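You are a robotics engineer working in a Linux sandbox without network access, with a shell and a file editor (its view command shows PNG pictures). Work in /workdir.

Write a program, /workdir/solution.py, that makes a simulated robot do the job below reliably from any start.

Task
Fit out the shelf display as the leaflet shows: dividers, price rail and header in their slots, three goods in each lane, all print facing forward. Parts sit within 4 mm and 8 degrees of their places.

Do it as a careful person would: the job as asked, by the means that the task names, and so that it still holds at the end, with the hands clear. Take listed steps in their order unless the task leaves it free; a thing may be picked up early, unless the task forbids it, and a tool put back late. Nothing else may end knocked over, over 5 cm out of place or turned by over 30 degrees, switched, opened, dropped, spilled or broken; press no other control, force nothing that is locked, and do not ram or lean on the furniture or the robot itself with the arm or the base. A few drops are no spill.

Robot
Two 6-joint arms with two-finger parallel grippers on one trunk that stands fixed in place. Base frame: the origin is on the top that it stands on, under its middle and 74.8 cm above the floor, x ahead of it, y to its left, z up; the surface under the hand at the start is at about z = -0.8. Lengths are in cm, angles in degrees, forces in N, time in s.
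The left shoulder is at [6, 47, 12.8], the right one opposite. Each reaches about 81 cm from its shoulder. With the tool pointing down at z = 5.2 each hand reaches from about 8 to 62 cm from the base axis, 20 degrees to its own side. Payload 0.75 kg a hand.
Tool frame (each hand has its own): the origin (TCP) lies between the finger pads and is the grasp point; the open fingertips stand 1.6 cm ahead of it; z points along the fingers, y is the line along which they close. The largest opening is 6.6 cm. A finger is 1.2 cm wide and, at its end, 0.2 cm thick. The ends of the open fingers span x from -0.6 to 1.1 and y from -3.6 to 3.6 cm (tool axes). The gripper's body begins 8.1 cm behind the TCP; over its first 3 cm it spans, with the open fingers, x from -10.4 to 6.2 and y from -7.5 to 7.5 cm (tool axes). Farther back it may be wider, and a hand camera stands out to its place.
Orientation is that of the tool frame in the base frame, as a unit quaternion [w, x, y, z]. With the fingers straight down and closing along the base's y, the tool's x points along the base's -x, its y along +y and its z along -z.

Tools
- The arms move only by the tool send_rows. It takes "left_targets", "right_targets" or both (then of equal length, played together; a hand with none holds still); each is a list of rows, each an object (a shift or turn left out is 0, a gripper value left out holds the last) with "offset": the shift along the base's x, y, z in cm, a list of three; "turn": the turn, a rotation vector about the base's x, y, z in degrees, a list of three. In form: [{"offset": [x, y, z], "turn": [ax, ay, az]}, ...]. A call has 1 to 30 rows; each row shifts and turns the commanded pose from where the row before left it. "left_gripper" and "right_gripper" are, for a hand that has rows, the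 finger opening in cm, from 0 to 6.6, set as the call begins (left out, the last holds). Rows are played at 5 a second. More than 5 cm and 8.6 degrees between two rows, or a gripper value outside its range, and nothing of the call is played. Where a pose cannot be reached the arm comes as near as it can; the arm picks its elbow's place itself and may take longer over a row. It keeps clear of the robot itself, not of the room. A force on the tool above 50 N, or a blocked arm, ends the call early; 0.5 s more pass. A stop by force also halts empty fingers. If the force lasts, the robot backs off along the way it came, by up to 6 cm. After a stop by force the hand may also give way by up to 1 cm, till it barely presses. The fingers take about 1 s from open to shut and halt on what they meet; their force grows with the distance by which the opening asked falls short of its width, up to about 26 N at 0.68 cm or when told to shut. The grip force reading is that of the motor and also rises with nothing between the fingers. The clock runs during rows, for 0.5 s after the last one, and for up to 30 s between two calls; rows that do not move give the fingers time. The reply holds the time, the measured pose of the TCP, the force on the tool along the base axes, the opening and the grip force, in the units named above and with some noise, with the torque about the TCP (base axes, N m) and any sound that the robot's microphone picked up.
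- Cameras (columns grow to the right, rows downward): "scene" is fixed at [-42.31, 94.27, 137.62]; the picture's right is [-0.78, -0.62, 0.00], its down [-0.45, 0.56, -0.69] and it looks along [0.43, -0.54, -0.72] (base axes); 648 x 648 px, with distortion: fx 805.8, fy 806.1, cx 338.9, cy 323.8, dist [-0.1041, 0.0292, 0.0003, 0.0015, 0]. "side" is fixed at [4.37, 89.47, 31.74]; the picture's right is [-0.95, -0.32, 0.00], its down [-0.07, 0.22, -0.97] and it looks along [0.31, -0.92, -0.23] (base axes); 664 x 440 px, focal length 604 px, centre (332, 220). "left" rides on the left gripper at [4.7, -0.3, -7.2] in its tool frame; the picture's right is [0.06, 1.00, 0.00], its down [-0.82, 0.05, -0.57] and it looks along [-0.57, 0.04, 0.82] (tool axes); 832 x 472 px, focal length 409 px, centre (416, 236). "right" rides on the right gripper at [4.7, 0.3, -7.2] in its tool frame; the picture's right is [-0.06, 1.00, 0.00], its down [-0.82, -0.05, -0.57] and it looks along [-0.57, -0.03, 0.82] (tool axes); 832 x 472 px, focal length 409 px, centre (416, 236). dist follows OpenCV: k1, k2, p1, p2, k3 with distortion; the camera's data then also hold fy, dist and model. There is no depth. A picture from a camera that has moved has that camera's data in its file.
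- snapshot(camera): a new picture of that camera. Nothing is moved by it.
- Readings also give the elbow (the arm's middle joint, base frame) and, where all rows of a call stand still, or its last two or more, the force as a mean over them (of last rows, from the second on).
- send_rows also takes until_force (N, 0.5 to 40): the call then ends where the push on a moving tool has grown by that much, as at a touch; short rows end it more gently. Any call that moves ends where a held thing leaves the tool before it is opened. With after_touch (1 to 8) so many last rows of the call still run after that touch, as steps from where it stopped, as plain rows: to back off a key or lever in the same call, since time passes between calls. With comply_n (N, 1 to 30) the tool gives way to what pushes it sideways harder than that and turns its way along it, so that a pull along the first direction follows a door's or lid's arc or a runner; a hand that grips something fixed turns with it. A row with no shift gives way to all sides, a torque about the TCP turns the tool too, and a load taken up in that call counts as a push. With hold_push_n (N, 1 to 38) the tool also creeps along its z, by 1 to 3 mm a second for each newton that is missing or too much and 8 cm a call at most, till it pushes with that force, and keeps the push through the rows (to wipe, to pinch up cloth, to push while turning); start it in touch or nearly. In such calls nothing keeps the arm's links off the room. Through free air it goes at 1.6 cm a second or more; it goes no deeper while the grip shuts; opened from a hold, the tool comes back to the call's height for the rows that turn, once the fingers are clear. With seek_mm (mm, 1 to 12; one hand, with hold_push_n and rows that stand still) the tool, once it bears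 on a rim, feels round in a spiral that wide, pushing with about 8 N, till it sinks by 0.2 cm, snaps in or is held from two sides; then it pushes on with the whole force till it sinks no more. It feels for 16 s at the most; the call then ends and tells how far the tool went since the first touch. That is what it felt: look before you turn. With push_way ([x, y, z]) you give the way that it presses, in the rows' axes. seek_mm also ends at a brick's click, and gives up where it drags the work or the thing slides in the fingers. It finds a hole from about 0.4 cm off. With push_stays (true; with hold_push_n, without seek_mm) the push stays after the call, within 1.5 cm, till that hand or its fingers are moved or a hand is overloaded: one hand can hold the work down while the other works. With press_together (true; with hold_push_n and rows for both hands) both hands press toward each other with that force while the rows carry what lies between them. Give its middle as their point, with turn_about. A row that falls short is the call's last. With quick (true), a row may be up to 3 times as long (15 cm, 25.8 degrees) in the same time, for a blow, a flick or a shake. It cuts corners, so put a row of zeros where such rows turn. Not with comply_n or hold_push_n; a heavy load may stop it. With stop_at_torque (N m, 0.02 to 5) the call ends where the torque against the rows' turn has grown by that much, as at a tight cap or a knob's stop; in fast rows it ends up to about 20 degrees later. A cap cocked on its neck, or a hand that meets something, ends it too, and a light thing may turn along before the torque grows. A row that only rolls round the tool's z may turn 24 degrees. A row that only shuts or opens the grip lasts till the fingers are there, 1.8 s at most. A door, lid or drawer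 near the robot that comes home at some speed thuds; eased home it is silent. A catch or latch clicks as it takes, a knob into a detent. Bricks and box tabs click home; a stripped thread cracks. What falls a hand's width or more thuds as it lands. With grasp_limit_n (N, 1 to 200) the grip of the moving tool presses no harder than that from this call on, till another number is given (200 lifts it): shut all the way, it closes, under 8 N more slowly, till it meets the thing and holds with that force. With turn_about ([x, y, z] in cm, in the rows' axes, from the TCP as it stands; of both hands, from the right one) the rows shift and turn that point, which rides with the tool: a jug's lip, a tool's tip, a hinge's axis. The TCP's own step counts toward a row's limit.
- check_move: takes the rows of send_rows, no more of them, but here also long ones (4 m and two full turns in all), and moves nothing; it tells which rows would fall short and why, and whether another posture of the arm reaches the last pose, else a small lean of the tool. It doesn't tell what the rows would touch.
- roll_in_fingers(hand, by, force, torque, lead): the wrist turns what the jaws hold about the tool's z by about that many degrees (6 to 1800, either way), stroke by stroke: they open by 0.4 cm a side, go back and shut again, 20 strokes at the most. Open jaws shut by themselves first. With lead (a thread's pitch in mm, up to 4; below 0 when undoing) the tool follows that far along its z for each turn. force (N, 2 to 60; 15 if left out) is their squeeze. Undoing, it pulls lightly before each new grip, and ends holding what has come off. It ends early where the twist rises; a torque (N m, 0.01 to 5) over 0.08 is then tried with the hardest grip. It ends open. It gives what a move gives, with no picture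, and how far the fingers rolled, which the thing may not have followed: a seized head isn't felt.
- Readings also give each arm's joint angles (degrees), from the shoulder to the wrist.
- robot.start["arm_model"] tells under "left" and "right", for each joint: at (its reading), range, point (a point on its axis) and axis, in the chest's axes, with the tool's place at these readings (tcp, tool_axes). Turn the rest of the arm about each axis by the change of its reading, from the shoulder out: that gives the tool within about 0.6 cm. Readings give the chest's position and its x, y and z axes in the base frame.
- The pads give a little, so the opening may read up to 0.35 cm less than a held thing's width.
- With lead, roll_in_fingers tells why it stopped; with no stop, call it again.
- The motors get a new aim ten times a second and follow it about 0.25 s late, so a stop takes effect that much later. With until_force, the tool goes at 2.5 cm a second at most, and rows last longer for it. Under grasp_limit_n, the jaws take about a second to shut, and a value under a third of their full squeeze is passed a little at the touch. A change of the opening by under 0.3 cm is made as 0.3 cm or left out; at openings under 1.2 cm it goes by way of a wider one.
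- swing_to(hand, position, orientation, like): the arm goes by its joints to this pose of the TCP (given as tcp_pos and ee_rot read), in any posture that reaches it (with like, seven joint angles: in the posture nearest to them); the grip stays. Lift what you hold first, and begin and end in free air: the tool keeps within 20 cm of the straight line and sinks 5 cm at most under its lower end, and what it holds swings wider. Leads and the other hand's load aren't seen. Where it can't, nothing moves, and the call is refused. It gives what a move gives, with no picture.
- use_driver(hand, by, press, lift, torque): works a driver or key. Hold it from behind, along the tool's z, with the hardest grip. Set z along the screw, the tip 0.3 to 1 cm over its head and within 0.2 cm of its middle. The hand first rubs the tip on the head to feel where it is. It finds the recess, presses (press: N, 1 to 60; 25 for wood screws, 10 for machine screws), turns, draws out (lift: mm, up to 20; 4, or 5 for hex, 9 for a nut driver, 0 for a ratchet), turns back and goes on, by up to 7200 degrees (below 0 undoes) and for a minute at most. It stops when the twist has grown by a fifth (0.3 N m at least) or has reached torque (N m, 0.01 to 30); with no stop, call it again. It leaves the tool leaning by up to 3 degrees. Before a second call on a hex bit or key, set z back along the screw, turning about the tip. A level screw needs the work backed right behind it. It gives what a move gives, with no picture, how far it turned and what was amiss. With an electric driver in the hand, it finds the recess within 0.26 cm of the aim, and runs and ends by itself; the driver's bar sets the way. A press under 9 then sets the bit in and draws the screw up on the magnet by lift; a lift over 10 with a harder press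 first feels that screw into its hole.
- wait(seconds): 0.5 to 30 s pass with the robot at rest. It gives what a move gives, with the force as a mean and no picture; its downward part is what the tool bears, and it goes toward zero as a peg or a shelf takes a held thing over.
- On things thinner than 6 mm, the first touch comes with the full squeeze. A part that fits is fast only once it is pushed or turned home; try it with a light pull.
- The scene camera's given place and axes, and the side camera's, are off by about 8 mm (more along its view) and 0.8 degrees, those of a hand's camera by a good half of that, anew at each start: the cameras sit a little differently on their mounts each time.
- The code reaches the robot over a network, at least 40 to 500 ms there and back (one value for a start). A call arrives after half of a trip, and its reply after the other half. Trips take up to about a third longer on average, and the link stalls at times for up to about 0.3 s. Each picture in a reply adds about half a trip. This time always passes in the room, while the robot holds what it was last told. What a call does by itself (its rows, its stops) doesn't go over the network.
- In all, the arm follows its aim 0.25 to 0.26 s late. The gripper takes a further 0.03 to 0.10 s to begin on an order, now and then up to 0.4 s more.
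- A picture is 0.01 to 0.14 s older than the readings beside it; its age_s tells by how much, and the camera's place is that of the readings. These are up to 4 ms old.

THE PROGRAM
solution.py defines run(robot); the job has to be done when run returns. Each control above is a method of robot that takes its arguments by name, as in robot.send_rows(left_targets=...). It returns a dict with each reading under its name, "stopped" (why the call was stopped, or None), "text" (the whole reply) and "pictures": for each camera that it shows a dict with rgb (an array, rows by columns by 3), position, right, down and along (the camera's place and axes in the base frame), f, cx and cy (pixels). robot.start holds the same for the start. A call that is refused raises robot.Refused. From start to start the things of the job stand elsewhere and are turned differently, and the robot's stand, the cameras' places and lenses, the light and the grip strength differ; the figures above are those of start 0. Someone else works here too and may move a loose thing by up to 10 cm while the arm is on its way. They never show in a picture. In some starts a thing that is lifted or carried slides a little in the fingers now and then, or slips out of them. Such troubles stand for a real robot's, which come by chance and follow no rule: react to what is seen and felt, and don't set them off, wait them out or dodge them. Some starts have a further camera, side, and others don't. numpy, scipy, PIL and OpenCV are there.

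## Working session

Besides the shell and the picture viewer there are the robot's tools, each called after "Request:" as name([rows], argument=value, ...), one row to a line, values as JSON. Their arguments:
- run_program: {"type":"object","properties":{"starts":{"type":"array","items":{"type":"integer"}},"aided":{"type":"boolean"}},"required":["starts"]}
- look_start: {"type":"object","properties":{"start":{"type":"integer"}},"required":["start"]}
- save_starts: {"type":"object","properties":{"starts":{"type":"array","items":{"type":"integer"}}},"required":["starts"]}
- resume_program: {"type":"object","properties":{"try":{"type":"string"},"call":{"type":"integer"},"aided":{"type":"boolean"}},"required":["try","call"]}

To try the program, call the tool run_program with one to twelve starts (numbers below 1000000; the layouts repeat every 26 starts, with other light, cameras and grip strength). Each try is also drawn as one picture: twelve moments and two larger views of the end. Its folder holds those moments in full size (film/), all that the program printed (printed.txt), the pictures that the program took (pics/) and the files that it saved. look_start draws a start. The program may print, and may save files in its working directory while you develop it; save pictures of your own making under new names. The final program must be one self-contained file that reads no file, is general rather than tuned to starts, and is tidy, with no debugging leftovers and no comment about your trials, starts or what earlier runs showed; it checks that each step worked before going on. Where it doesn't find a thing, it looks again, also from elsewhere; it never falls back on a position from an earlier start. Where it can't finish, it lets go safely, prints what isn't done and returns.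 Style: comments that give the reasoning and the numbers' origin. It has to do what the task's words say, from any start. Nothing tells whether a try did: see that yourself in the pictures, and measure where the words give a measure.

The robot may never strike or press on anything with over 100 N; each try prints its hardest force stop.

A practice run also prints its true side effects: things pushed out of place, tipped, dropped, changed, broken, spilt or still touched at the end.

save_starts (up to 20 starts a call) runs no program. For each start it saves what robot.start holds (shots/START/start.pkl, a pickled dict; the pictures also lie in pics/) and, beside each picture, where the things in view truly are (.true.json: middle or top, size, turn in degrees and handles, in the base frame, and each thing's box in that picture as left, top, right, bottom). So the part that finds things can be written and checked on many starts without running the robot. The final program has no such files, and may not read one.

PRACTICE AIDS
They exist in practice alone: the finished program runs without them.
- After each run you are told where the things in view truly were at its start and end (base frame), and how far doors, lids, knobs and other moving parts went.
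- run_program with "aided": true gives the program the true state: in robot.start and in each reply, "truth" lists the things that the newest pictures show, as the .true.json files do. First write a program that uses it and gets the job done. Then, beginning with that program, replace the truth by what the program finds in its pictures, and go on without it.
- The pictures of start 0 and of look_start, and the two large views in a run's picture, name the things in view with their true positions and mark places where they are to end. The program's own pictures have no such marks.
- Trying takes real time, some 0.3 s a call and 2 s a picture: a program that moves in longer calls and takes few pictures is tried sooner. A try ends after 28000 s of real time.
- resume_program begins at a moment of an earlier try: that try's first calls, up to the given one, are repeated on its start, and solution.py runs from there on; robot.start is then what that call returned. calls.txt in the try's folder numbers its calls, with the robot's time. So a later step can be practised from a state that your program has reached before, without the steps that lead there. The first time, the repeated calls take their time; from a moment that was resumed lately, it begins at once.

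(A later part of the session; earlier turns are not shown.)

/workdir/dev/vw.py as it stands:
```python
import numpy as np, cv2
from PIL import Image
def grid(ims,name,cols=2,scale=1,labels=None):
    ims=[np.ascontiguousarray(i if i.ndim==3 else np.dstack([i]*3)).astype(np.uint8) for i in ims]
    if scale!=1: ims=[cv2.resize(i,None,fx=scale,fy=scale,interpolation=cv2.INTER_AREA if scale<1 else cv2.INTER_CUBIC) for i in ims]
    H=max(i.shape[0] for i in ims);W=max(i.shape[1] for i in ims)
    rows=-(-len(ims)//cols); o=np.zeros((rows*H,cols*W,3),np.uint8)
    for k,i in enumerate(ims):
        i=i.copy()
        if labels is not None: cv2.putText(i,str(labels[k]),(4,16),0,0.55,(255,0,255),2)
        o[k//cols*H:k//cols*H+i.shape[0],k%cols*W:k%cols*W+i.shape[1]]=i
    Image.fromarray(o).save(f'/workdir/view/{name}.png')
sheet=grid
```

Request:
run_program(starts=[59,60,61,62,63,65,66,67,68,69,70,71], aided=true)

```text
start 59: the program ran to its end; ended at 1972 s after 744 calls; force stops 0; side effects: none; picture: runs/033_start59/film.png
truly, at the start (base frame, cm): shelf divider middle [15.0, 32.3, 3.3], turned 14.0 degrees; shelf divider middle [15.9, 28.5, 3.3], turned 14.0 degrees; shelf divider middle [16.9, 24.7, 3.3], turned 14.0 degrees; shelf divider middle [17.8, 20.9, 3.3], turned 14.0 degrees; price rail middle [28.7, 29.7, 2.3], turned -76.0 degrees; header board middle [33.2, 30.8, 10.3], turned -76.0 degrees; dish soap bottle middle [19.8, -11.7, 6.8], turned 95.0 degrees; dish soap bottle middle [10.3, -19.9, 6.8], turned 14.0 degrees; dish soap bottle middle [38.7, -38.6, 6.8], turned 148.0 degrees; scouring powder can middle [53.9, -30.3, 5.8], turned -6.0 degrees; scouring powder can middle [43.2, -29.1, 5.8], turned 169.0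 degrees; scouring powder can middle [18.3, -40.1, 5.8], turned -46.0 degrees; soap pad box middle [29.3, -20.6, 4.8], turned 177.0 degrees; soap pad box middle [43.1, -8.1, 4.8], turned 112.0 degrees; soap pad box middle [20.2, -23.9, 4.8], turned 96.0 degrees; leaflet middle [54.5, 2.1, 14.2], turned -76.0 degrees
truly, at the end (base frame, cm): shelf divider middle [26.5, 9.2, 3.3], turned 14.0 degrees; shelf divider middle [31.2, -9.5, 3.3], turned 14.0 degrees; shelf divider middle [28.0, 3.0, 3.3], turned 14.0 degrees; shelf divider middle [29.6, -3.3, 3.3], turned 14.0 degrees; price rail middle [21.1, -2.0, 2.3], turned -76.0 degrees; header board middle [37.2, 1.9, 10.3], turned -76.0 degrees; dish soap bottle middle [22.3, 5.1, 8.4], turned -76.0 degrees; dish soap bottle middle [32.1, 7.3, 8.4], turned -76.0 degrees; dish soap bottle middle [27.2, 6.2, 8.4], turned -76.0 degrees; scouring powder can middle [23.9, -1.3, 7.3], turned -76.0 degrees; scouring powder can middle [28.8, -0.1, 7.3], turned -77.0 degrees; scouring powder can middle [33.8, 1.1, 7.3], turned -74.0 degrees; soap pad box middle [35.3, -5.2, 6.3], turned -75.0 degrees; soap pad box middle [25.6, -7.7, 6.3], turned -75.0 degrees; soap pad box middle [30.4, -6.3, 6.3], turned -76.0 degrees

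start 60: the program ran to its end; ended at 2696 s after 1351 calls; force stops 0; side effects: none; picture: runs/033_start60/film.png
truly, at the start (base frame, cm): shelf divider middle [23.0, 34.4, 2.5], turned 11.0 degrees; shelf divider middle [23.7, 30.7, 2.5], turned 11.0 degrees; shelf divider middle [24.4, 27.0, 2.5], turned 11.0 degrees; shelf divider middle [25.2, 23.2, 2.5], turned 11.0 degrees; price rail middle [36.6, 31.2, 1.4], turned -79.0 degrees; header board middle [41.1, 32.1, 9.2], turned -79.0 degrees; dish soap bottle middle [40.4, -16.6, 5.8], turned -95.0 degrees; dish soap bottle middle [48.5, -47.8, 5.8], turned 52.0 degrees; dish soap bottle middle [32.7, -27.6, 5.8], turned 25.0 degrees; scouring powder can middle [11.7, -19.5, 4.8], turned -175.0 degrees; scouring powder can middle [22.7, -19.7, 4.8], turned 168.0 degrees; scouring powder can middle [17.9, -8.6, 4.8], turned 151.0 degrees; soap pad box middle [60.5, -26.1, 3.8], turned -79.0 degrees; soap pad box middle [30.8, -20.2, 3.8], turned -35.0 degrees; soap pad box middle [40.2, -26.2, 3.8], turned 63.0 degrees; leaflet middle [60.1, 3.2, 13.4], turned -79.0 degrees
truly, at the end (base frame, cm): shelf divider middle [33.1, 10.6, 2.5], turned 11.0 degrees; shelf divider middle [36.7, -7.8, 2.5], turned 11.0 degrees; shelf divider middle [34.3, 4.4, 2.5], turned 11.0 degrees; shelf divider middle [35.6, -1.6, 2.5], turned 11.0 degrees; price rail middle [27.4, 0.0, 1.4], turned -79.0 degrees; header board middle [42.9, 3.0, 9.2], turned -79.0 degrees; dish soap bottle middle [33.8, 7.7, 7.4], turned -78.0 degrees; dish soap bottle middle [29.0, 6.5, 7.4], turned -78.0 degrees; dish soap bottle middle [38.5, 8.4, 7.4], turned -78.0 degrees; scouring powder can middle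 [34.9, 1.4, 6.3], turned -79.0 degrees; scouring powder can middle [39.7, 2.3, 6.3], turned -79.0 degrees; scouring powder can middle [30.1, 0.5, 6.3], turned -80.0 degrees; soap pad box middle [31.4, -5.6, 5.4], turned -79.0 degrees; soap pad box middle [36.1, -4.8, 5.4], turned -80.0 degrees; soap pad box middle [41.0, -3.9, 5.4], turned -79.0 degrees

start 61: the program ran to its end; ended at 1897 s after 828 calls; force stops 0; side effects: none; picture: runs/033_start61/film.png
truly, at the start (base frame, cm): shelf divider middle [26.4, 34.6, 3.5], turned 3.0 degrees; shelf divider middle [26.6, 30.5, 3.5], turned 3.0 degrees; shelf divider middle [26.8, 26.5, 3.5], turned 3.0 degrees; shelf divider middle [27.0, 22.4, 3.5], turned 3.0 degrees; price rail middle [39.2, 29.2, 2.4], turned -87.0 degrees; header board middle [44.1, 29.5, 10.6], turned -87.0 degrees; dish soap bottle middle [28.3, -43.7, 7.1], turned -178.0 degrees; dish soap bottle middle [47.3, -31.7, 7.1], turned -159.0 degrees; dish soap bottle middle [17.7, -6.7, 7.1], turned 32.0 degrees; scouring powder can middle [21.2, -35.9, 6.0], turned -148.0 degrees; scouring powder can middle [39.6, -36.4, 6.0], turned -163.0 degrees; scouring powder can middle [44.7, -47.8, 6.0], turned -103.0 degrees; soap pad box middle [26.6, -23.8, 4.9], turned 74.0 degrees; soap pad box middle [34.5, -18.1, 4.9], turned 130.0 degrees; soap pad box middle [44.4, -22.4, 4.9], turned -145.0 degrees; leaflet middle [60.5, -3.8, 12.9], turned -88.0 degrees
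truly, at the end (base frame, cm): shelf divider middle [33.3, 9.9, 3.5], turned 3.0 degrees; shelf divider middle [33.7, 3.2, 3.5], turned 3.0 degrees; shelf divider middle [34.1, -3.5, 3.5], turned 3.0 degrees; shelf divider middle [34.4, -10.1, 3.5], turned 3.0 degrees; price rail middle [25.6, -0.7, 2.4], turned -87.0 degrees; header board middle [42.5, 0.3, 10.6], turned -87.0 degrees; dish soap bottle middle [28.4, 6.4, 8.7], turned -87.0 degrees; dish soap bottle middle [33.4, 6.4, 8.7], turned -86.0 degrees; dish soap bottle middle [38.8, 6.9, 8.7], turned -87.0 degrees; scouring powder can middle [28.7, -0.4, 7.6], turned -88.0 degrees; scouring powder can middle [39.1, 0.1, 7.6], turned -87.0 degrees; scouring powder can middle [33.9, -0.2, 7.6], turned -88.0 degrees; soap pad box middle [29.0, -7.1, 6.6], turned -87.0 degrees; soap pad box middle [34.3, -6.9, 6.6], turned -87.0 degrees; soap pad box middle [39.4, -6.5, 6.6], turned -87.0 degrees; leaflet middle [60.5, -3.8, 12.9], turned -88.0 degrees

start 62: the program ran to its end; ended at 2171 s after 871 calls; force stops 0; side effects: none; picture: runs/033_start62/film.png
truly, at the start (base frame, cm): shelf divider middle [23.3, 33.5, 3.0], turned 9.0 degrees; shelf divider middle [23.9, 29.7, 3.0], turned 9.0 degrees; shelf divider middle [24.5, 26.0, 3.0], turned 9.0 degrees; shelf divider middle [25.0, 22.2, 3.0], turned 9.0 degrees; price rail middle [36.8, 29.7, 2.0], turned -81.0 degrees; header board middle [41.3, 30.4, 9.7], turned -81.0 degrees; dish soap bottle middle [44.6, -36.5, 6.4], turned 26.0 degrees; dish soap bottle middle [19.9, -9.2, 6.4], turned 48.0 degrees; dish soap bottle middle [33.7, -18.4, 6.4], turned -81.0 degrees; scouring powder can middle [11.1, 0.8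, 5.3], turned 79.0 degrees; scouring powder can middle [21.9, -18.2, 5.3], turned -165.0 degrees; scouring powder can middle [48.9, -49.9, 5.3], turned -166.0 degrees; soap pad box middle [33.5, -37.0, 4.4], turned 20.0 degrees; soap pad box middle [54.3, -28.0, 4.4], turned -142.0 degrees; soap pad box middle [42.2, -20.4, 4.4], turned -20.0 degrees; leaflet middle [59.2, 0.8, 13.4], turned -81.0 degrees
truly, at the end (base frame, cm): shelf divider middle [32.5, 9.3, 3.0], turned 9.0 degrees; shelf divider middle [35.4, -9.3, 3.0], turned 9.0 degrees; shelf divider middle [33.5, 3.1, 3.0], turned 8.0 degrees; shelf divider middle [34.4, -3.2, 3.0], turned 9.0 degrees; price rail middle [26.3, -1.2, 2.0], turned -81.0 degrees; header board middle [41.7, 1.2, 9.7], turned -81.0 degrees; dish soap bottle middle [28.3, 5.5, 7.9], turned -82.0 degrees; dish soap bottle middle [37.9, 6.8, 7.9], turned -82.0 degrees; dish soap bottle middle [33.0, 6.4, 7.9], turned -82.0 degrees; scouring powder can middle [29.1, -0.8, 6.9], turned -81.0 degrees; scouring powder can middle [38.7, 0.8, 6.9], turned -81.0 degrees; scouring powder can middle [33.9, 0.1, 6.9], turned -81.0 degrees; soap pad box middle [30.0, -6.7, 5.9], turned -85.0 degrees; soap pad box middle [34.8, -6.1, 5.9], turned -82.0 degrees; soap pad box middle [39.6, -5.4, 5.9], turned -81.0 degrees

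start 63: the program ran to its end; ended at 2056 s after 809 calls; force stops 0; side effects: none; picture: runs/033_start63/film.png
truly, at the start (base frame, cm): shelf divider middle [19.5, 36.3, 3.4], turned 12.0 degrees; shelf divider middle [20.4, 32.4, 3.4], turned 12.0 degrees; shelf divider middle [21.2, 28.4, 3.4], turned 12.0 degrees; shelf divider middle [22.0, 24.5, 3.4], turned 12.0 degrees; price rail middle [33.1, 33.0, 2.3], turned -78.0 degrees; header board middle [37.8, 34.0, 10.5], turned -78.0 degrees; dish soap bottle middle [34.9, -39.6, 7.0], turned 18.0 degrees; dish soap bottle middle [40.4, -46.0, 7.0], turned -93.0 degrees; dish soap bottle middle [45.3, -25.2, 7.0], turned 33.0 degrees; scouring powder can middle [7.4, -10.9, 5.9], turned 97.0 degrees; scouring powder can middle [24.4, -29.5, 5.9], turned -159.0 degrees; scouring powder can middle [42.7, -13.2, 5.9], turned 38.0 degrees; soap pad box middle [17.8, -3.3, 4.9], turned -151.0 degrees; soap pad box middle [23.2, -19.9, 4.9], turned -97.0 degrees; soap pad box middle [59.9, -28.3, 4.9], turned 124.0 degrees; leaflet middle [56.4, 5.1, 12.8], turned -79.0 degrees
truly, at the end (base frame, cm): shelf divider middle [30.2, 12.9, 3.4], turned 12.0 degrees; shelf divider middle [31.6, 6.4, 3.4], turned 12.0 degrees; shelf divider middle [32.9, -0.1, 3.4], turned 12.0 degrees; shelf divider middle [34.3, -6.5, 3.4], turned 12.0 degrees; price rail middle [24.2, 1.5, 2.3], turned -78.0 degrees; header board middle [40.4, 4.9, 10.5], turned -78.0 degrees; dish soap bottle middle [25.9, 8.5, 8.6], turned -78.0 degrees; dish soap bottle middle [30.8, 9.6, 8.6], turned -78.0 degrees; dish soap bottle middle [35.9, 10.9, 8.6], turned -78.0 degrees; scouring powder can middle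 [32.3, 3.2, 7.5], turned -78.0 degrees; scouring powder can middle [37.2, 4.2, 7.5], turned -78.0 degrees; scouring powder can middle [27.3, 2.2, 7.5], turned -79.0 degrees; soap pad box middle [33.6, -3.4, 6.5], turned -78.0 degrees; soap pad box middle [38.6, -2.1, 6.5], turned -78.0 degrees; soap pad box middle [28.6, -4.5, 6.5], turned -78.0 degrees; leaflet middle [56.4, 5.1, 12.8], turned -79.0 degrees

start 65: the program ran to its end; ended at 1883 s after 728 calls; force stops 0; side effects: none; picture: runs/033_start65/film.png
truly, at the start (base frame, cm): shelf divider middle [26.8, 33.3, 2.6], turned 2.0 degrees; shelf divider middle [27.0, 29.4, 2.6], turned 2.0 degrees; shelf divider middle [27.1, 25.6, 2.6], turned 2.0 degrees; shelf divider middle [27.3, 21.7, 2.6], turned 2.0 degrees; price rail middle [39.7, 28.0, 1.5], turned -88.0 degrees; header board middle [44.4, 28.2, 9.4], turned -88.0 degrees; dish soap bottle middle [21.8, -12.0, 6.0], turned -123.0 degrees; dish soap bottle middle [55.6, -32.2, 6.0], turned -6.0 degrees; dish soap bottle middle [25.6, -20.1, 6.0], turned 12.0 degrees; scouring powder can middle [30.4, -28.9, 4.9], turned 45.0 degrees; scouring powder can middle [6.4, -23.8, 4.9], turned 134.0 degrees; scouring powder can middle [45.1, -39.7, 4.9], turned -93.0 degrees; soap pad box middle [21.5, -32.5, 4.0], turned -141.0 degrees; soap pad box middle [22.1, -46.5, 4.0], turned -46.0 degrees; soap pad box middle [44.2, -48.2, 4.0], turned 57.0 degrees; leaflet middle [58.6, -3.6, 12.6], turned -90.0 degrees
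truly, at the end (base frame, cm): shelf divider middle [33.4, 8.3, 2.6], turned 2.0 degrees; shelf divider middle [33.7, 2.0, 2.6], turned 2.0 degrees; shelf divider middle [34.0, -4.5, 2.6], turned 2.0 degrees; shelf divider middle [34.2, -10.8, 2.6], turned 2.0 degrees; price rail middle [26.0, -1.5, 1.5], turned -88.0 degrees; header board middle [42.2, -0.9, 9.4], turned -88.0 degrees; dish soap bottle middle [38.5, 5.5, 7.5], turned -87.0 degrees; dish soap bottle middle [33.6, 5.2, 7.5], turned -88.0 degrees; dish soap bottle middle [28.5, 5.0, 7.5], turned -87.0 degrees; scouring powder can middle [28.7, -1.4, 6.5], turned -87.0 degrees; scouring powder can middle [33.8, -1.3, 6.5], turned -87.0 degrees; scouring powder can middle [38.8, -1.1, 6.5], turned -87.0 degrees; soap pad box middle [34.1, -7.7, 5.5], turned -87.0 degrees; soap pad box middle [29.2, -7.8, 5.5], turned -87.0 degrees; soap pad box middle [39.2, -7.4, 5.5], turned -87.0 degrees; leaflet middle [58.6, -3.6, 12.6], turned -90.0 degrees

start 66: the program ran to its end; ended at 2026 s after 925 calls; force stops 0; side effects: none; picture: runs/033_start66/film.png
truly, at the start (base frame, cm): shelf divider middle [30.6, 28.4, 2.9], turned 1.0 degrees; shelf divider middle [30.7, 24.4, 2.9], turned 1.0 degrees; shelf divider middle [30.8, 20.5, 2.9], turned 1.0 degrees; shelf divider middle [30.9, 16.5, 2.9], turned 1.0 degrees; price rail middle [43.4, 22.7, 1.8], turned -89.0 degrees; header board middle [48.1, 22.8, 9.9], turned -89.0 degrees; dish soap bottle middle [45.8, -30.3, 6.5], turned -153.0 degrees; dish soap bottle middle [20.1, -44.0, 6.5], turned 89.0 degrees; dish soap bottle middle [42.9, -50.7, 6.5], turned 13.0 degrees; scouring powder can middle [5.2, -30.1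, 5.4], turned -101.0 degrees; scouring powder can middle [34.5, -34.4, 5.4], turned 22.0 degrees; scouring powder can middle [15.5, -18.2, 5.4], turned -161.0 degrees; soap pad box middle [24.5, -8.2, 4.4], turned -6.0 degrees; soap pad box middle [19.6, -29.5, 4.4], turned 2.0 degrees; soap pad box middle [33.1, -46.0, 4.4], turned 136.0 degrees; leaflet middle [61.9, -9.0, 13.7], turned -89.0 degrees
truly, at the end (base frame, cm): shelf divider middle [36.6, 3.4, 2.9], turned 1.0 degrees; shelf divider middle [36.9, -9.7, 2.9], turned 1.0 degrees; shelf divider middle [37.0, -16.3, 2.9], turned 1.0 degrees; shelf divider middle [36.8, -3.2, 2.9], turned 1.0 degrees; price rail middle [28.8, -6.6, 1.8], turned -89.0 degrees; header board middle [45.2, -6.3, 9.9], turned -89.0 degrees; dish soap bottle middle [36.8, 0.2, 8.0], turned -89.0 degrees; dish soap bottle middle [31.5, 0.0, 8.0], turned -88.0 degrees; dish soap bottle middle [41.7, 0.3, 8.0], turned -89.0 degrees; scouring powder can middle [31.7, -6.7, 7.0], turned -89.0 degrees; scouring powder can middle [41.8, -6.4, 7.0], turned -89.0 degrees; scouring powder can middle [36.9, -6.4, 7.0], turned -89.0 degrees; soap pad box middle [42.0, -12.8, 6.0], turned -89.0 degrees; soap pad box middle [31.7, -13.0, 6.0], turned -88.0 degrees; soap pad box middle [36.7, -12.9, 6.0], turned -87.0 degrees; leaflet middle [61.9, -9.0, 13.7], turned -89.0 degrees

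start 67: the program ran to its end; ended at 2129 s after 826 calls; force stops 0; side effects: none; picture: runs/033_start67/film.png
truly, at the start (base frame, cm): shelf divider middle [23.8, 36.7, 2.9], turned 9.0 degrees; shelf divider middle [24.5, 32.5, 2.9], turned 9.0 degrees; shelf divider middle [25.1, 28.2, 2.9], turned 9.0 degrees; shelf divider middle [25.8, 24.0, 2.9], turned 9.0 degrees; price rail middle [37.1, 32.3, 1.7], turned -81.0 degrees; header board middle [42.2, 33.0, 10.5], turned -81.0 degrees; dish soap bottle middle [44.4, -16.6, 6.7], turned 12.0 degrees; dish soap bottle middle [9.9, -32.2, 6.7], turned 37.0 degrees; dish soap bottle middle [12.9, -5.8, 6.7], turned 171.0 degrees; scouring powder can middle [50.9, -31.9, 5.5], turned 166.0 degrees; scouring powder can middle [37.3, -43.7, 5.5], turned -138.0 degrees; scouring powder can middle [35.9, -18.8, 5.5], turned -64.0 degrees; soap pad box middle [36.1, -29.7, 4.5], turned -93.0 degrees; soap pad box middle [57.5, -42.8, 4.5], turned -164.0 degrees; soap pad box middle [14.9, -16.8, 4.5], turned 131.0 degrees; leaflet middle [58.3, 2.0, 12.0], turned -82.0 degrees
truly, at the end (base frame, cm): shelf divider middle [33.1, 13.0, 2.9], turned 9.0 degrees; shelf divider middle [34.2, 6.0, 2.9], turned 9.0 degrees; shelf divider middle [35.3, -0.9, 2.9], turned 9.0 degrees; shelf divider middle [36.4, -7.9, 2.9], turned 9.0 degrees; price rail middle [26.1, 1.3, 1.7], turned -81.0 degrees; header board middle [43.7, 4.0, 10.5], turned -81.0 degrees; dish soap bottle middle [33.7, 9.5, 8.4], turned -82.0 degrees; dish soap bottle middle [28.1, 8.7, 8.4], turned -84.0 degrees; dish soap bottle middle [39.2, 10.3, 8.4], turned -82.0 degrees; scouring powder can middle [34.7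, 2.6, 7.3], turned -81.0 degrees; scouring powder can middle [29.2, 1.9, 7.3], turned -80.0 degrees; scouring powder can middle [40.2, 3.5, 7.3], turned -81.0 degrees; soap pad box middle [41.3, -3.7, 6.2], turned -81.0 degrees; soap pad box middle [35.7, -4.6, 6.2], turned -81.0 degrees; soap pad box middle [30.2, -5.3, 6.2], turned -80.0 degrees

start 68: the program ran to its end; ended at 2300 s after 941 calls; force stops 0; side effects: none; picture: runs/033_start68/film.png
truly, at the start (base frame, cm): shelf divider middle [23.1, 36.3, 2.8], turned 10.0 degrees; shelf divider middle [23.7, 32.5, 2.8], turned 10.0 degrees; shelf divider middle [24.4, 28.7, 2.8], turned 10.0 degrees; shelf divider middle [25.1, 24.9, 2.8], turned 10.0 degrees; price rail middle [36.6, 32.8, 1.7], turned -80.0 degrees; header board middle [41.1, 33.6, 9.6], turned -80.0 degrees; dish soap bottle middle [16.8, 2.8, 6.2], turned -61.0 degrees; dish soap bottle middle [13.2, -10.6, 6.2], turned -2.0 degrees; dish soap bottle middle [42.3, -13.7, 6.2], turned 94.0 degrees; scouring powder can middle [20.9, -39.8, 5.2], turned 144.0 degrees; scouring powder can middle [38.7, -35.9, 5.2], turned 150.0 degrees; scouring powder can middle [60.5, -25.9, 5.2], turned -25.0 degrees; soap pad box middle [31.2, -18.3, 4.2], turned -64.0 degrees; soap pad box middle [45.3, -20.7, 4.2], turned 98.0 degrees; soap pad box middle [21.3, -7.4, 4.2], turned -30.0 degrees; leaflet middle [59.8, 4.5, 13.7], turned -80.0 degrees
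truly, at the end (base frame, cm): shelf divider middle [33.0, 12.4, 2.8], turned 10.0 degrees; shelf divider middle [36.4, -6.4, 2.8], turned 10.0 degrees; shelf divider middle [34.1, 6.2, 2.8], turned 10.0 degrees; shelf divider middle [35.2, -0.2, 2.8], turned 10.0 degrees; price rail middle [26.9, 1.7, 1.7], turned -80.0 degrees; header board middle [43.0, 4.4, 9.6], turned -80.0 degrees; dish soap bottle middle [38.5, 10.0, 7.8], turned -80.0 degrees; dish soap bottle middle [33.4, 9.3, 7.8], turned -82.0 degrees; dish soap bottle middle [28.7, 8.4, 7.8], turned -78.0 degrees; scouring powder can middle [34.6, 3.0, 6.7], turned -80.0 degrees; scouring powder can middle [39.5, 3.9, 6.7], turned -79.0 degrees; scouring powder can middle [29.8, 2.1, 6.7], turned -79.0 degrees; soap pad box middle [40.7, -2.4, 5.8], turned -80.0 degrees; soap pad box middle [35.8, -3.4, 5.8], turned -80.0 degrees; soap pad box middle [30.7, -4.2, 5.8], turned -80.0 degrees

start 69: the program ran to its end; ended at 1580 s after 710 calls; force stops 0; side effects: none; picture: runs/033_start69/film.png
truly, at the start (base frame, cm): shelf divider middle [34.6, 23.2, 3.2], turned -13.0 degrees; shelf divider middle [33.7, 19.5, 3.2], turned -13.0 degrees; shelf divider middle [32.9, 15.7, 3.2], turned -13.0 degrees; shelf divider middle [32.0, 12.0, 3.2], turned -13.0 degrees; price rail middle [45.7, 14.7, 2.2], turned -103.0 degrees; header board middle [50.2, 13.7, 10.0], turned -103.0 degrees; dish soap bottle middle [17.5, -14.2, 6.7], turned 96.0 degrees; dish soap bottle middle [27.1, -32.8, 6.7], turned -134.0 degrees; dish soap bottle middle [-2.1, -18.2, 6.7], turned -157.0 degrees; scouring powder can middle [17.9, -22.4, 5.6], turned 163.0 degrees; scouring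 powder can middle [12.3, -58.5, 5.6], turned 131.0 degrees; scouring powder can middle [-4.6, -28.3, 5.6], turned 60.0 degrees; soap pad box middle [20.3, 0.2, 4.6], turned 67.0 degrees; soap pad box middle [47.0, -41.2, 4.6], turned -75.0 degrees; soap pad box middle [38.5, -58.3, 4.6], turned 85.0 degrees; leaflet middle [57.5, -16.2, 13.0], turned -103.0 degrees
truly, at the end (base frame, cm): shelf divider middle [34.4, -2.4, 3.2], turned -13.0 degrees; shelf divider middle [30.0, -21.4, 3.2], turned -13.0 degrees; shelf divider middle [31.4, -15.0, 3.2], turned -13.0 degrees; shelf divider middle [32.9, -8.8, 3.2], turned -13.0 degrees; price rail middle [22.7, -8.9, 1.0], turned -104.0 degrees; header board middle [50.2, 13.7, 10.0], turned -103.0 degrees; dish soap bottle middle [17.5, -14.2, 6.7], turned 95.0 degrees; dish soap bottle middle [27.1, -32.8, 6.7], turned -134.0 degrees; dish soap bottle middle [-2.1, -18.2, 6.7], turned -157.0 degrees; scouring powder can middle [32.3, -42.5, 5.6], turned 93.0 degrees; scouring powder can middle [12.3, -58.5, 5.6], turned 131.0 degrees; scouring powder can middle [-4.6, -28.3, 5.6], turned 60.0 degrees; soap pad box middle [8.3, -22.5, 4.6], turned 68.0 degrees; soap pad box middle [47.0, -41.2, 4.6], turned -75.0 degrees; soap pad box middle [38.5, -58.3, 4.6], turned 85.0 degrees; leaflet middle [57.5, -16.2, 13.0], turned -103.0 degrees

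start 70: the program ran to its end; ended at 2273 s after 854 calls; force stops 0; side effects: none; picture: runs/033_start70/film.png
truly, at the start (base frame, cm): shelf divider middle [26.7, 36.0, 3.3], turned 8.0 degrees; shelf divider middle [27.2, 32.2, 3.3], turned 8.0 degrees; shelf divider middle [27.7, 28.5, 3.3], turned 8.0 degrees; shelf divider middle [28.3, 24.7, 3.3], turned 8.0 degrees; price rail middle [40.0, 32.2, 2.3], turned -82.0 degrees; header board middle [44.6, 32.8, 10.1], turned -82.0 degrees; dish soap bottle middle [35.4, -47.8, 6.7], turned 124.0 degrees; dish soap bottle middle [37.1, -29.1, 6.7], turned 165.0 degrees; dish soap bottle middle [22.8, 5.2, 6.7], turned 18.0 degrees; scouring powder can middle [35.2, -21.8, 5.7], turned -167.0 degrees; scouring powder can middle [44.4, -16.3, 5.7], turned -137.0 degrees; scouring powder can middle [25.0, -11.2, 5.7], turned 31.0 degrees; soap pad box middle [13.7, -3.6, 4.7], turned 116.0 degrees; soap pad box middle [11.0, -15.2, 4.7], turned -103.0 degrees; soap pad box middle [43.0, -39.3, 4.7], turned 91.0 degrees; leaflet middle [60.1, -1.9, 13.9], turned -83.0 degrees
truly, at the end (base frame, cm): shelf divider middle [35.7, 11.7, 3.3], turned 8.0 degrees; shelf divider middle [36.6, 5.6, 3.3], turned 8.0 degrees; shelf divider middle [38.3, -6.9, 3.3], turned 8.0 degrees; shelf divider middle [37.5, -0.7, 3.3], turned 8.0 degrees; price rail middle [29.4, 1.4, 2.3], turned -82.0 degrees; header board middle [45.1, 3.6, 10.1], turned -82.0 degrees; dish soap bottle middle [36.3, 8.7, 8.2], turned -80.0 degrees; dish soap bottle middle [31.3, 8.0, 8.2], turned -81.0 degrees; dish soap bottle middle [41.0, 9.3, 8.2], turned -82.0 degrees; scouring powder can middle [32.1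, 1.9, 7.2], turned -82.0 degrees; scouring powder can middle [36.9, 2.5, 7.2], turned -81.0 degrees; scouring powder can middle [41.9, 3.1, 7.2], turned -83.0 degrees; soap pad box middle [33.1, -4.4, 6.2], turned -82.0 degrees; soap pad box middle [42.8, -3.0, 6.2], turned -82.0 degrees; soap pad box middle [37.9, -3.9, 6.2], turned -82.0 degrees; leaflet middle [60.1, -1.9, 13.9], turned -83.0 degrees

start 71: the program ran to its end; ended at 1874 s after 785 calls; force stops 0; side effects: none; picture: runs/033_start71/film.png
truly, at the start (base frame, cm): shelf divider middle [28.1, 33.6, 3.1], turned 3.0 degrees; shelf divider middle [28.3, 29.5, 3.1], turned 3.0 degrees; shelf divider middle [28.6, 25.3, 3.1], turned 3.0 degrees; shelf divider middle [28.8, 21.2, 3.1], turned 3.0 degrees; price rail middle [40.9, 28.1, 2.0], turned -87.0 degrees; header board middle [45.9, 28.4, 10.5], turned -87.0 degrees; dish soap bottle middle [22.7, -30.9, 6.8], turned -127.0 degrees; dish soap bottle middle [21.7, -20.9, 6.8], turned 136.0 degrees; dish soap bottle middle [17.2, 2.0, 6.8], turned -127.0 degrees; scouring powder can middle [44.1, -23.1, 5.7], turned 87.0 degrees; scouring powder can middle [43.8, -32.0, 5.7], turned -131.0 degrees; scouring powder can middle [23.2, -12.5, 5.7], turned 117.0 degrees; soap pad box middle [23.6, -41.7, 4.6], turned 87.0 degrees; soap pad box middle [57.3, -30.8, 4.6], turned -3.0 degrees; soap pad box middle [37.4, -47.7, 4.6], turned -18.0 degrees; leaflet middle [59.1, -3.5, 11.7], turned -84.0 degrees
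truly, at the end (base frame, cm): shelf divider middle [35.0, 9.0, 3.1], turned 3.0 degrees; shelf divider middle [35.4, 2.1, 3.1], turned 3.0 degrees; shelf divider middle [36.2, -11.5, 3.1], turned 3.0 degrees; shelf divider middle [35.8, -4.7, 3.1], turned 3.0 degrees; price rail middle [27.2, -1.7, 2.0], turned -87.0 degrees; header board middle [44.7, -0.8, 10.5], turned -87.0 degrees; dish soap bottle middle [30.0, 5.4, 8.5], turned -86.0 degrees; dish soap bottle middle [35.3, 5.5, 8.5], turned -87.0 degrees; dish soap bottle middle [40.6, 5.8, 8.5], turned -87.0 degrees; scouring powder can middle [30.4, -1.5, 7.4], turned -87.0 degrees; scouring powder can middle [41.0, -0.9, 7.4], turned -88.0 degrees; scouring powder can middle [35.7, -1.2, 7.4], turned -87.0 degrees; soap pad box middle [36.0, -8.2, 6.3], turned -87.0 degrees; soap pad box middle [30.6, -8.5, 6.3], turned -87.0 degrees; soap pad box middle [41.4, -7.6, 6.3], turned -86.0 degrees; leaflet middle [59.1, -3.5, 11.7], turned -84.0 degrees
```

```bash
cd /workdir/dev; python3 jd.py 033; cat seg.sh tr.py pv.py; grep -n "^CK\|^SETBACK\|^OFF\|Stopped" ../runs/033_start69/out.txt | cut -c1-110 | head -50
```

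```text
== 033_start59 DONE worst hea14:0.26 bot12:0.17 div3:0.13[ 0.25 -0.05  0.06] ang 2(hea) ['calls 744']
== 033_start60 DONE worst bot12:0.18 bot6:0.14 box5:0.14[ 0.03 -0.17  0.02] ang 1(box) ['calls 1351']
    SB the tabs of the divider miss their slots [218, 317, 410, 512] 5
    SB the right arm stopped: stopped in row 9 (right hand): the he [1223] 
    note 1223 heard: thud 1
    note 1223  (right hand): the held thing left the tool 1
== 033_start61 DONE worst bot9:0.18 bot12:0.18 bot6:0.11[-0.11 -0.14 -0.01] ang 2(can) ['calls 828']
    SB the tabs of the price rail miss their slots [347] 
== 033_start62 DONE worst box11:0.29 hea14:0.24 bot9:0.21[-0.03  0.28 -0.02] ang 4(box) ['calls 871']
    SB a divider is not where it was [123] 
== 033_start63 DONE worst hea14:0.20 box5:0.19 bot6:0.18[-0.2   0.03 -0.01] ang 1(can) ['calls 809']
    SB a box has moved [462] 
== 033_start65 DONE worst can13:0.17 bot6:0.15 box5:0.14[-0.17  0.03  0.01] ang 2(hea) ['calls 728']
== 033_start66 DONE worst box8:0.26 can13:0.18 box11:0.17[-0.24  0.11  0.02] ang 2(box) ['calls 925']
    SB a box has moved [505] 
== 033_start67 DONE worst box8:0.22 bot6:0.20 can13:0.19[-0.15 -0.17  0.  ] ang 2(bot) ['calls 826']
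== 033_start68 DONE worst hea14:0.20 bot6:0.19 bot9:0.17[ 0.19 -0.07 -0.03] ang 2(bot) ['calls 941']
    SB a bottle has moved [400] 
== 033_start69 FAIL  ['calls 710']
    SB the tabs of the price rail miss their slots [444] 
    SB a price rail has moved [479, 491] 
    SB there is no way to get a price rail to its place [590, 598, 605, 615] 17
    note 682 the arm would meet the other arm 2
== 033_start70 DONE worst can13:0.15 can10:0.15 bot9:0.13[-0.07  0.13  0.02] ang 2(bot) ['calls 854']
    SB something holds the right hand up [563, 575] 
== 033_start71 DONE worst hea14:0.28 box5:0.24 bot12:0.17[ 0.28 -0.03  0.03] ang 2(hea) ['calls 785']
#!/bin/bash
# seg.sh RUN a b [regex] [width]
awk -v a=$2 -v b=$3 '{split($1,p,"-"); if(p[2]>=a && p[2]<=b && p[1]>=a)print}' /workdir/runs/$1/out.txt | sed -E "s/ #\([0-9, ]*\)//g; s/ -> None//; s/ +/ /g; s/_left/L/g; s/_right/R/g" | grep -E "${4:-.}" | cut -c1-${5:-180}
"""tr.py RUN kind x y [a b]: truth of the thing nearest x,y whenever it changes"""
from rp import *
R=Run(sys.argv[1]); p=np.array(sys.argv[3:5],float); last=None
a,b=map(int,sys.argv[5:7]) if len(sys.argv)>5 else (0,9999)
for n in sorted(R.log):
    if not a<=n<=b: continue
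    T=[t for t in R.truth(n,sys.argv[2]) if norm(p-t['centre'][:2])<2.5]
    if T:
        t=T[0]; v=np.r_[t['centre'],t['yaw']/10,t['tilt']/10]
        if last is None or np.abs(v-last).max()>.1: print(n,t['centre'],round(t['yaw']+90,1),t['tilt']); last=v
import sys,glob,cv2
sys.path.insert(0,'/workdir/dev')
from vw import sheet
F=[glob.glob(f'/workdir/runs/{sys.argv[1]}/own/{int(n):03d}_*')[0] for n in sys.argv[2:]]
sheet([cv2.imread(f)[...,::-1] for f in F],'a',1 if len(F)<2 else 2 if len(F)<7 else 3,1 if len(F)<3 else .8 if len(F)<7 else .6,labels=[f.split('/')[-1] for f in F])
61:CK 58 [divider,0,-9.900,0,90] t 189.1
109:CK 73 [divider,0,-9.900,0,90] t 222.7
135:CK 87 [divider,0,-9.900,0,90] t 253.7
169:CK 105 [divider,0,-9.900,0,90] t 288.6
178:OFF divider [-0.02 -0.09 -0.01  0.09  0.29 -0.19]
181:CK 110 [divider,0,-3.300,0,90] t 299.6
224:CK 125 [divider,0,-3.300,0,90] t 332.9
251:CK 138 [divider,0,-3.300,0,90] t 363.5
286:CK 159 [divider,0,-3.300,0,90] t 404.6
293:OFF divider [-0.03 -0.1  -0.    0.23  0.51 -0.1 ]
297:CK 164 [divider,0,3.300,0,90] t 413.5
336:CK 177 [divider,0,3.300,0,90] t 443.0
373:CK 195 [divider,0,3.300,0,90] t 481.3
384:OFF divider [ 0.05 -0.09 -0.05 -0.29 -0.37  0.06]
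389:CK 202 [divider,0,9.900,0,90] t 500.7
417:CK 217 [divider,0,9.900,0,90] t 532.4
454:CK 236 [divider,0,9.900,0,90] t 571.6
462:OFF divider [ 0.06  0.04  0.06 -0.04 -0.72 -0.23]
468:CK 241 [price rail,-8.096,0,0,0] t 581.7
526:CK 256 [price rail,-8.096,0,0,0] t 620.8
552:CK 270 [price rail,-8.096,0,0,0] t 655.5
881:SETBACK 444 the tabs of the price rail miss their slots
911:CK 470 [price rail,-8.096,0,0,0] t 969.5
941:SETBACK 479 a price rail has moved
949:CK 482 [price rail,-8.096,0,0,0] t 1000.7
1007:SETBACK 491 a price rail has moved
1015:CK 494 [price rail,-8.096,0,0,0] t 1029.6
1135:CK 532 [price rail,-8.096,0,0,0] t 1124.3
1250:CK 573 [price rail,-8.096,0,0,0] t 1226.7
1309:SETBACK 590 there is no way to get a price rail to its place
1317:CK 591 [price rail,-8.096,0,0,0] t 1270.6
1368:SETBACK 598 there is no way to get a price rail to its place
1376:CK 599 [price rail,-8.096,0,0,0] t 1296.3
1427:SETBACK 605 there is no way to get a price rail to its place
1435:CK 606 [price rail,-8.096,0,0,0] t 1319.1
1490:SETBACK 615 there is no way to get a price rail to its place
1498:CK 616 [price rail,-8.096,0,0,0] t 1348.2
1551:SETBACK 620 there is no way to get a price rail to its place
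1559:CK 621 [price rail,-8.096,0,0,0] t 1357.3
1611:SETBACK 625 there is no way to get a price rail to its place
1619:CK 626 [price rail,-8.096,0,0,0] t 1367.2
1671:SETBACK 632 there is no way to get a price rail to its place
1679:CK 633 [price rail,-8.096,0,0,0] t 1385.2
1730:SETBACK 640 there is no way to get a price rail to its place
1738:CK 641 [price rail,-8.096,0,0,0] t 1409.2
1790:SETBACK 647 there is no way to get a price rail to its place
1798:CK 648 [price rail,-8.096,0,0,0] t 1426.6
1849:SETBACK 654 there is no way to get a price rail to its place
1857:CK 655 [price rail,-8.096,0,0,0] t 1442.7
1908:SETBACK 661 there is no way to get a price rail to its place
```

```bash
cd /workdir/dev; ./seg.sh 033_start69 256 300 'locate|measure_hold|watch|close_on|press|convey|plan|fit' 200 | head -40; cat tx.py; python3 tx.py 033_start69 262 266 276 277 278 282 | grep -i rail
```

```text
 256-256 plan price rail<45.49 13.99 16.91 h-13.3 l1.2> <24.68 -10.40 1.30 h-13.1 l0.0> -> [7.071,[left,<0.00 7.07 1.82 h90.0 l129.8>,0.289,1.210],<29.71 -9.03 20.80 h-6.6 l7.6>,[right,<0.00 -0.35 2.3
 256-256 plan price rail<45.49 13.99 16.91 h-13.3 l1.2> <24.68 -10.40 1.30 h-13.1 l0.0> -> [7.191,[left,<0.00 7.07 1.82 h90.0 l129.8>,0.289,1.210],<28.71 -11.09 20.62 h-10.0 l17.1>,[right,<0.00 -0.35 
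 259-261 watch left [] -> [261R] 
 261-261 locate price rail<28.61 -11.09 20.46 h-9.8 l17.5> [259L,261R] [35] -> [0.780,0.537,0.000,True] <28.64 -10.68 20.69 h-9.8 l17.6> 
 261-261 locate price rail<28.61 -11.09 20.46 h-9.8 l17.5> [259L,261R] [35] -> [0.802,0.542,0.000,True] <28.64 -10.68 20.74 h-9.9 l18.1> 
 261-261 locate price rail<28.61 -11.09 20.46 h-9.8 l17.5> [259L,261R] [35] -> [0.792,0.539,0.000,True] <28.65 -10.69 20.73 h-9.9 l18.1> 
 261-261 measure_hold left [259L,261R] (0.5s)
 264-264 fit price rail<28.64 -10.68 20.69 h-9.8 l17.6> [264R] [35] -> 0.820 <28.73 -10.64 20.70 h-9.9 l17.6> 
 267-268 close_on price rail<28.73 -10.64 20.70 h-9.9 l17.6> [right,<0.00 -0.35 2.34 h0.0 l180.0>,0.289,0.000] 
 256-270 convey price rail<45.49 13.99 16.91 h-13.3 l1.2> <24.68 -10.40 1.30 h-13.1 l0.0> (0.8s)
 270-270 plan price rail<28.73 -10.64 20.70 h-9.9 l17.6> <24.68 -10.40 1.30 h-13.1 l0.0> -> [2.931,[right,<-0.00 -0.42 2.18 h-90.0 l179.8>,0.289,0.000],None,None] 
 270-270 plan price rail<28.73 -10.64 20.70 h-9.9 l17.6> <24.68 -10.40 1.30 h-13.1 l0.0> -> [2.931,[right,<-0.00 -0.42 2.18 h-90.0 l179.8>,0.289,0.000],None,None] 
 274-279 watch right [<24.58 -10.80 3.48 h-103.1 l179.8>,<24.58 -10.80 19.48 h-103.1 l179.8>] -> [279L] 
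 280-280 locate price rail<23.95 -10.41 3.73 h-13.1 l0.4> [279L,280R] [35] -> [0.650,0.312,-0.000,True] <23.85 -10.85 3.29 h-13.3 l0.5> 
 280-280 locate price rail<23.95 -10.41 3.73 h-13.1 l0.4> [279L,280R] [35] -> [0.649,0.307,-0.000,True] <23.86 -10.85 3.29 h-13.3 l0.7> 
 280-280 locate price rail<23.95 -10.41 3.73 h-13.1 l0.4> [279L,280R] [35] -> [0.647,0.314,0.000,True] <23.85 -10.89 3.31 h-13.2 l0.5> 
 280-280 measure_hold right [279L,280R] 
 288-288 locate price rail<24.78 -10.12 1.82 h-13.1 l0.9> [287L,288R] [35] -> [0.656,0.132,0.000,True] <24.72 -10.28 1.80 h-13.1 l0.8> 
 288-288 locate price rail<24.78 -10.12 1.82 h-13.1 l0.9> [287L,288R] [35] -> [0.653,0.131,-0.000,True] <24.75 -10.18 1.86 h-13.2 l0.3> 
 288-288 locate price rail<24.78 -10.12 1.82 h-13.1 l0.9> [287L,288R] [35] -> [0.653,0.131,-0.000,True] <24.75 -10.18 1.86 h-13.2 l0.3> 
 288-288 measure_hold right [287L,288R] 
 291-291 locate price rail<24.86 -10.00 1.44 h-13.3 l1.4> [290L,291R] [35] -> [0.618,0.174,-0.000,True] <24.78 -10.17 1.80 h-13.3 l0.9> 
 291-291 locate price rail<24.86 -10.00 1.44 h-13.3 l1.4> [290L,291R] [35] -> [0.632,0.176,-0.000,True] <24.77 -10.19 1.85 h-13.2 l0.2> 
 291-291 locate price rail<24.86 -10.00 1.44 h-13.3 l1.4> [290L,291R] [35] -> [0.625,0.184,-0.000,True] <24.81 -10.03 1.90 h-13.3 l0.2> 
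 291-291 measure_hold right [290L,291R] 
 294-294 locate price rail<24.91 -9.89 1.09 h-13.1 l1.7> [293L,294R] [35] -> [0.593,0.050,-0.000,True] <24.87 -10.00 1.71 h-13.1 l1.6> 
 294-294 locate price rail<24.91 -9.89 1.09 h-13.1 l1.7> [293L,294R] [35] -> [0.599,0.042,-0.000,True] <24.87 -10.02 1.71 h-13.1 l1.5> 
 294-294 locate price rail<24.91 -9.89 1.09 h-13.1 l1.7> [293L,294R] [35] -> [0.575,-0.030,0.000,True] <24.89 -9.84 1.36 h-13.1 l3.8> 
 294-294 measure_hold right [293L,294R] 
 285-294 press_home right <24.68 -10.40 1.30 h-13.1 l0.0> [left,right] -> False (1.3s)
 297-297 locate price rail<24.90 -10.04 3.39 h-13.1 l1.6> [296L,297R] [35] -> [0.570,0.178,0.000,True] <24.90 -10.05 3.51 h-13.0 l1.5> 
 297-297 locate price rail<24.90 -10.04 3.39 h-13.1 l1.6> [296L,297R] [35] -> [0.602,0.191,-0.000,True] <24.85 -10.18 3.63 h-13.3 l0.3> 
 297-297 locate price rail<24.90 -10.04 3.39 h-13.1 l1.6> [296L,297R] [35] -> [0.644,0.192,0.000,True] <24.86 -10.12 3.65 h-13.3 l0.3> 
 297-297 measure_hold right [296L,297R] 
"""tx.py RUN n...: notes in the reply texts, joints, elbow in bench frame"""
import sys,pickle,glob,re
sys.path.insert(0,'/workdir/dev')
from sol import *
from devtools import *
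run=sys.argv[1]
log=pickle.load(open(f'/workdir/runs/{run}/log.pkl','rb'))
ck=sorted(glob.glob(f'/workdir/runs/{run}/ck*.pkl'),key=lambda f:int(re.findall(r'ck(\d+)',f)[0]))[0]
job=restore(ck); B=inverse(job.scene.bench)
for n,name,args,r in log:
    if str(n) in sys.argv[2:]:
        print(n,[l[:330] for l in r['text'].split('\n') if not re.match(r'(t:|left_|right_|chest|.*so far|.*hardest|truly|truth)',l) and l])
        side='left' if 'left_targets' in args else 'right'
        A=[a for a in job.scene.arms if a.side==side][0]; A.link.reading=r
        up=link_poses(A.seats,A.joints)[0]
        print('   ',side,A.joints,'elbow corners(bench)',place(B@up,[[-3,-5,33],[9,-5,33]]).ravel(),'base',place(up,[[-3,-5,33]]).ravel(), 'bench',show(job.scene.bench))
```

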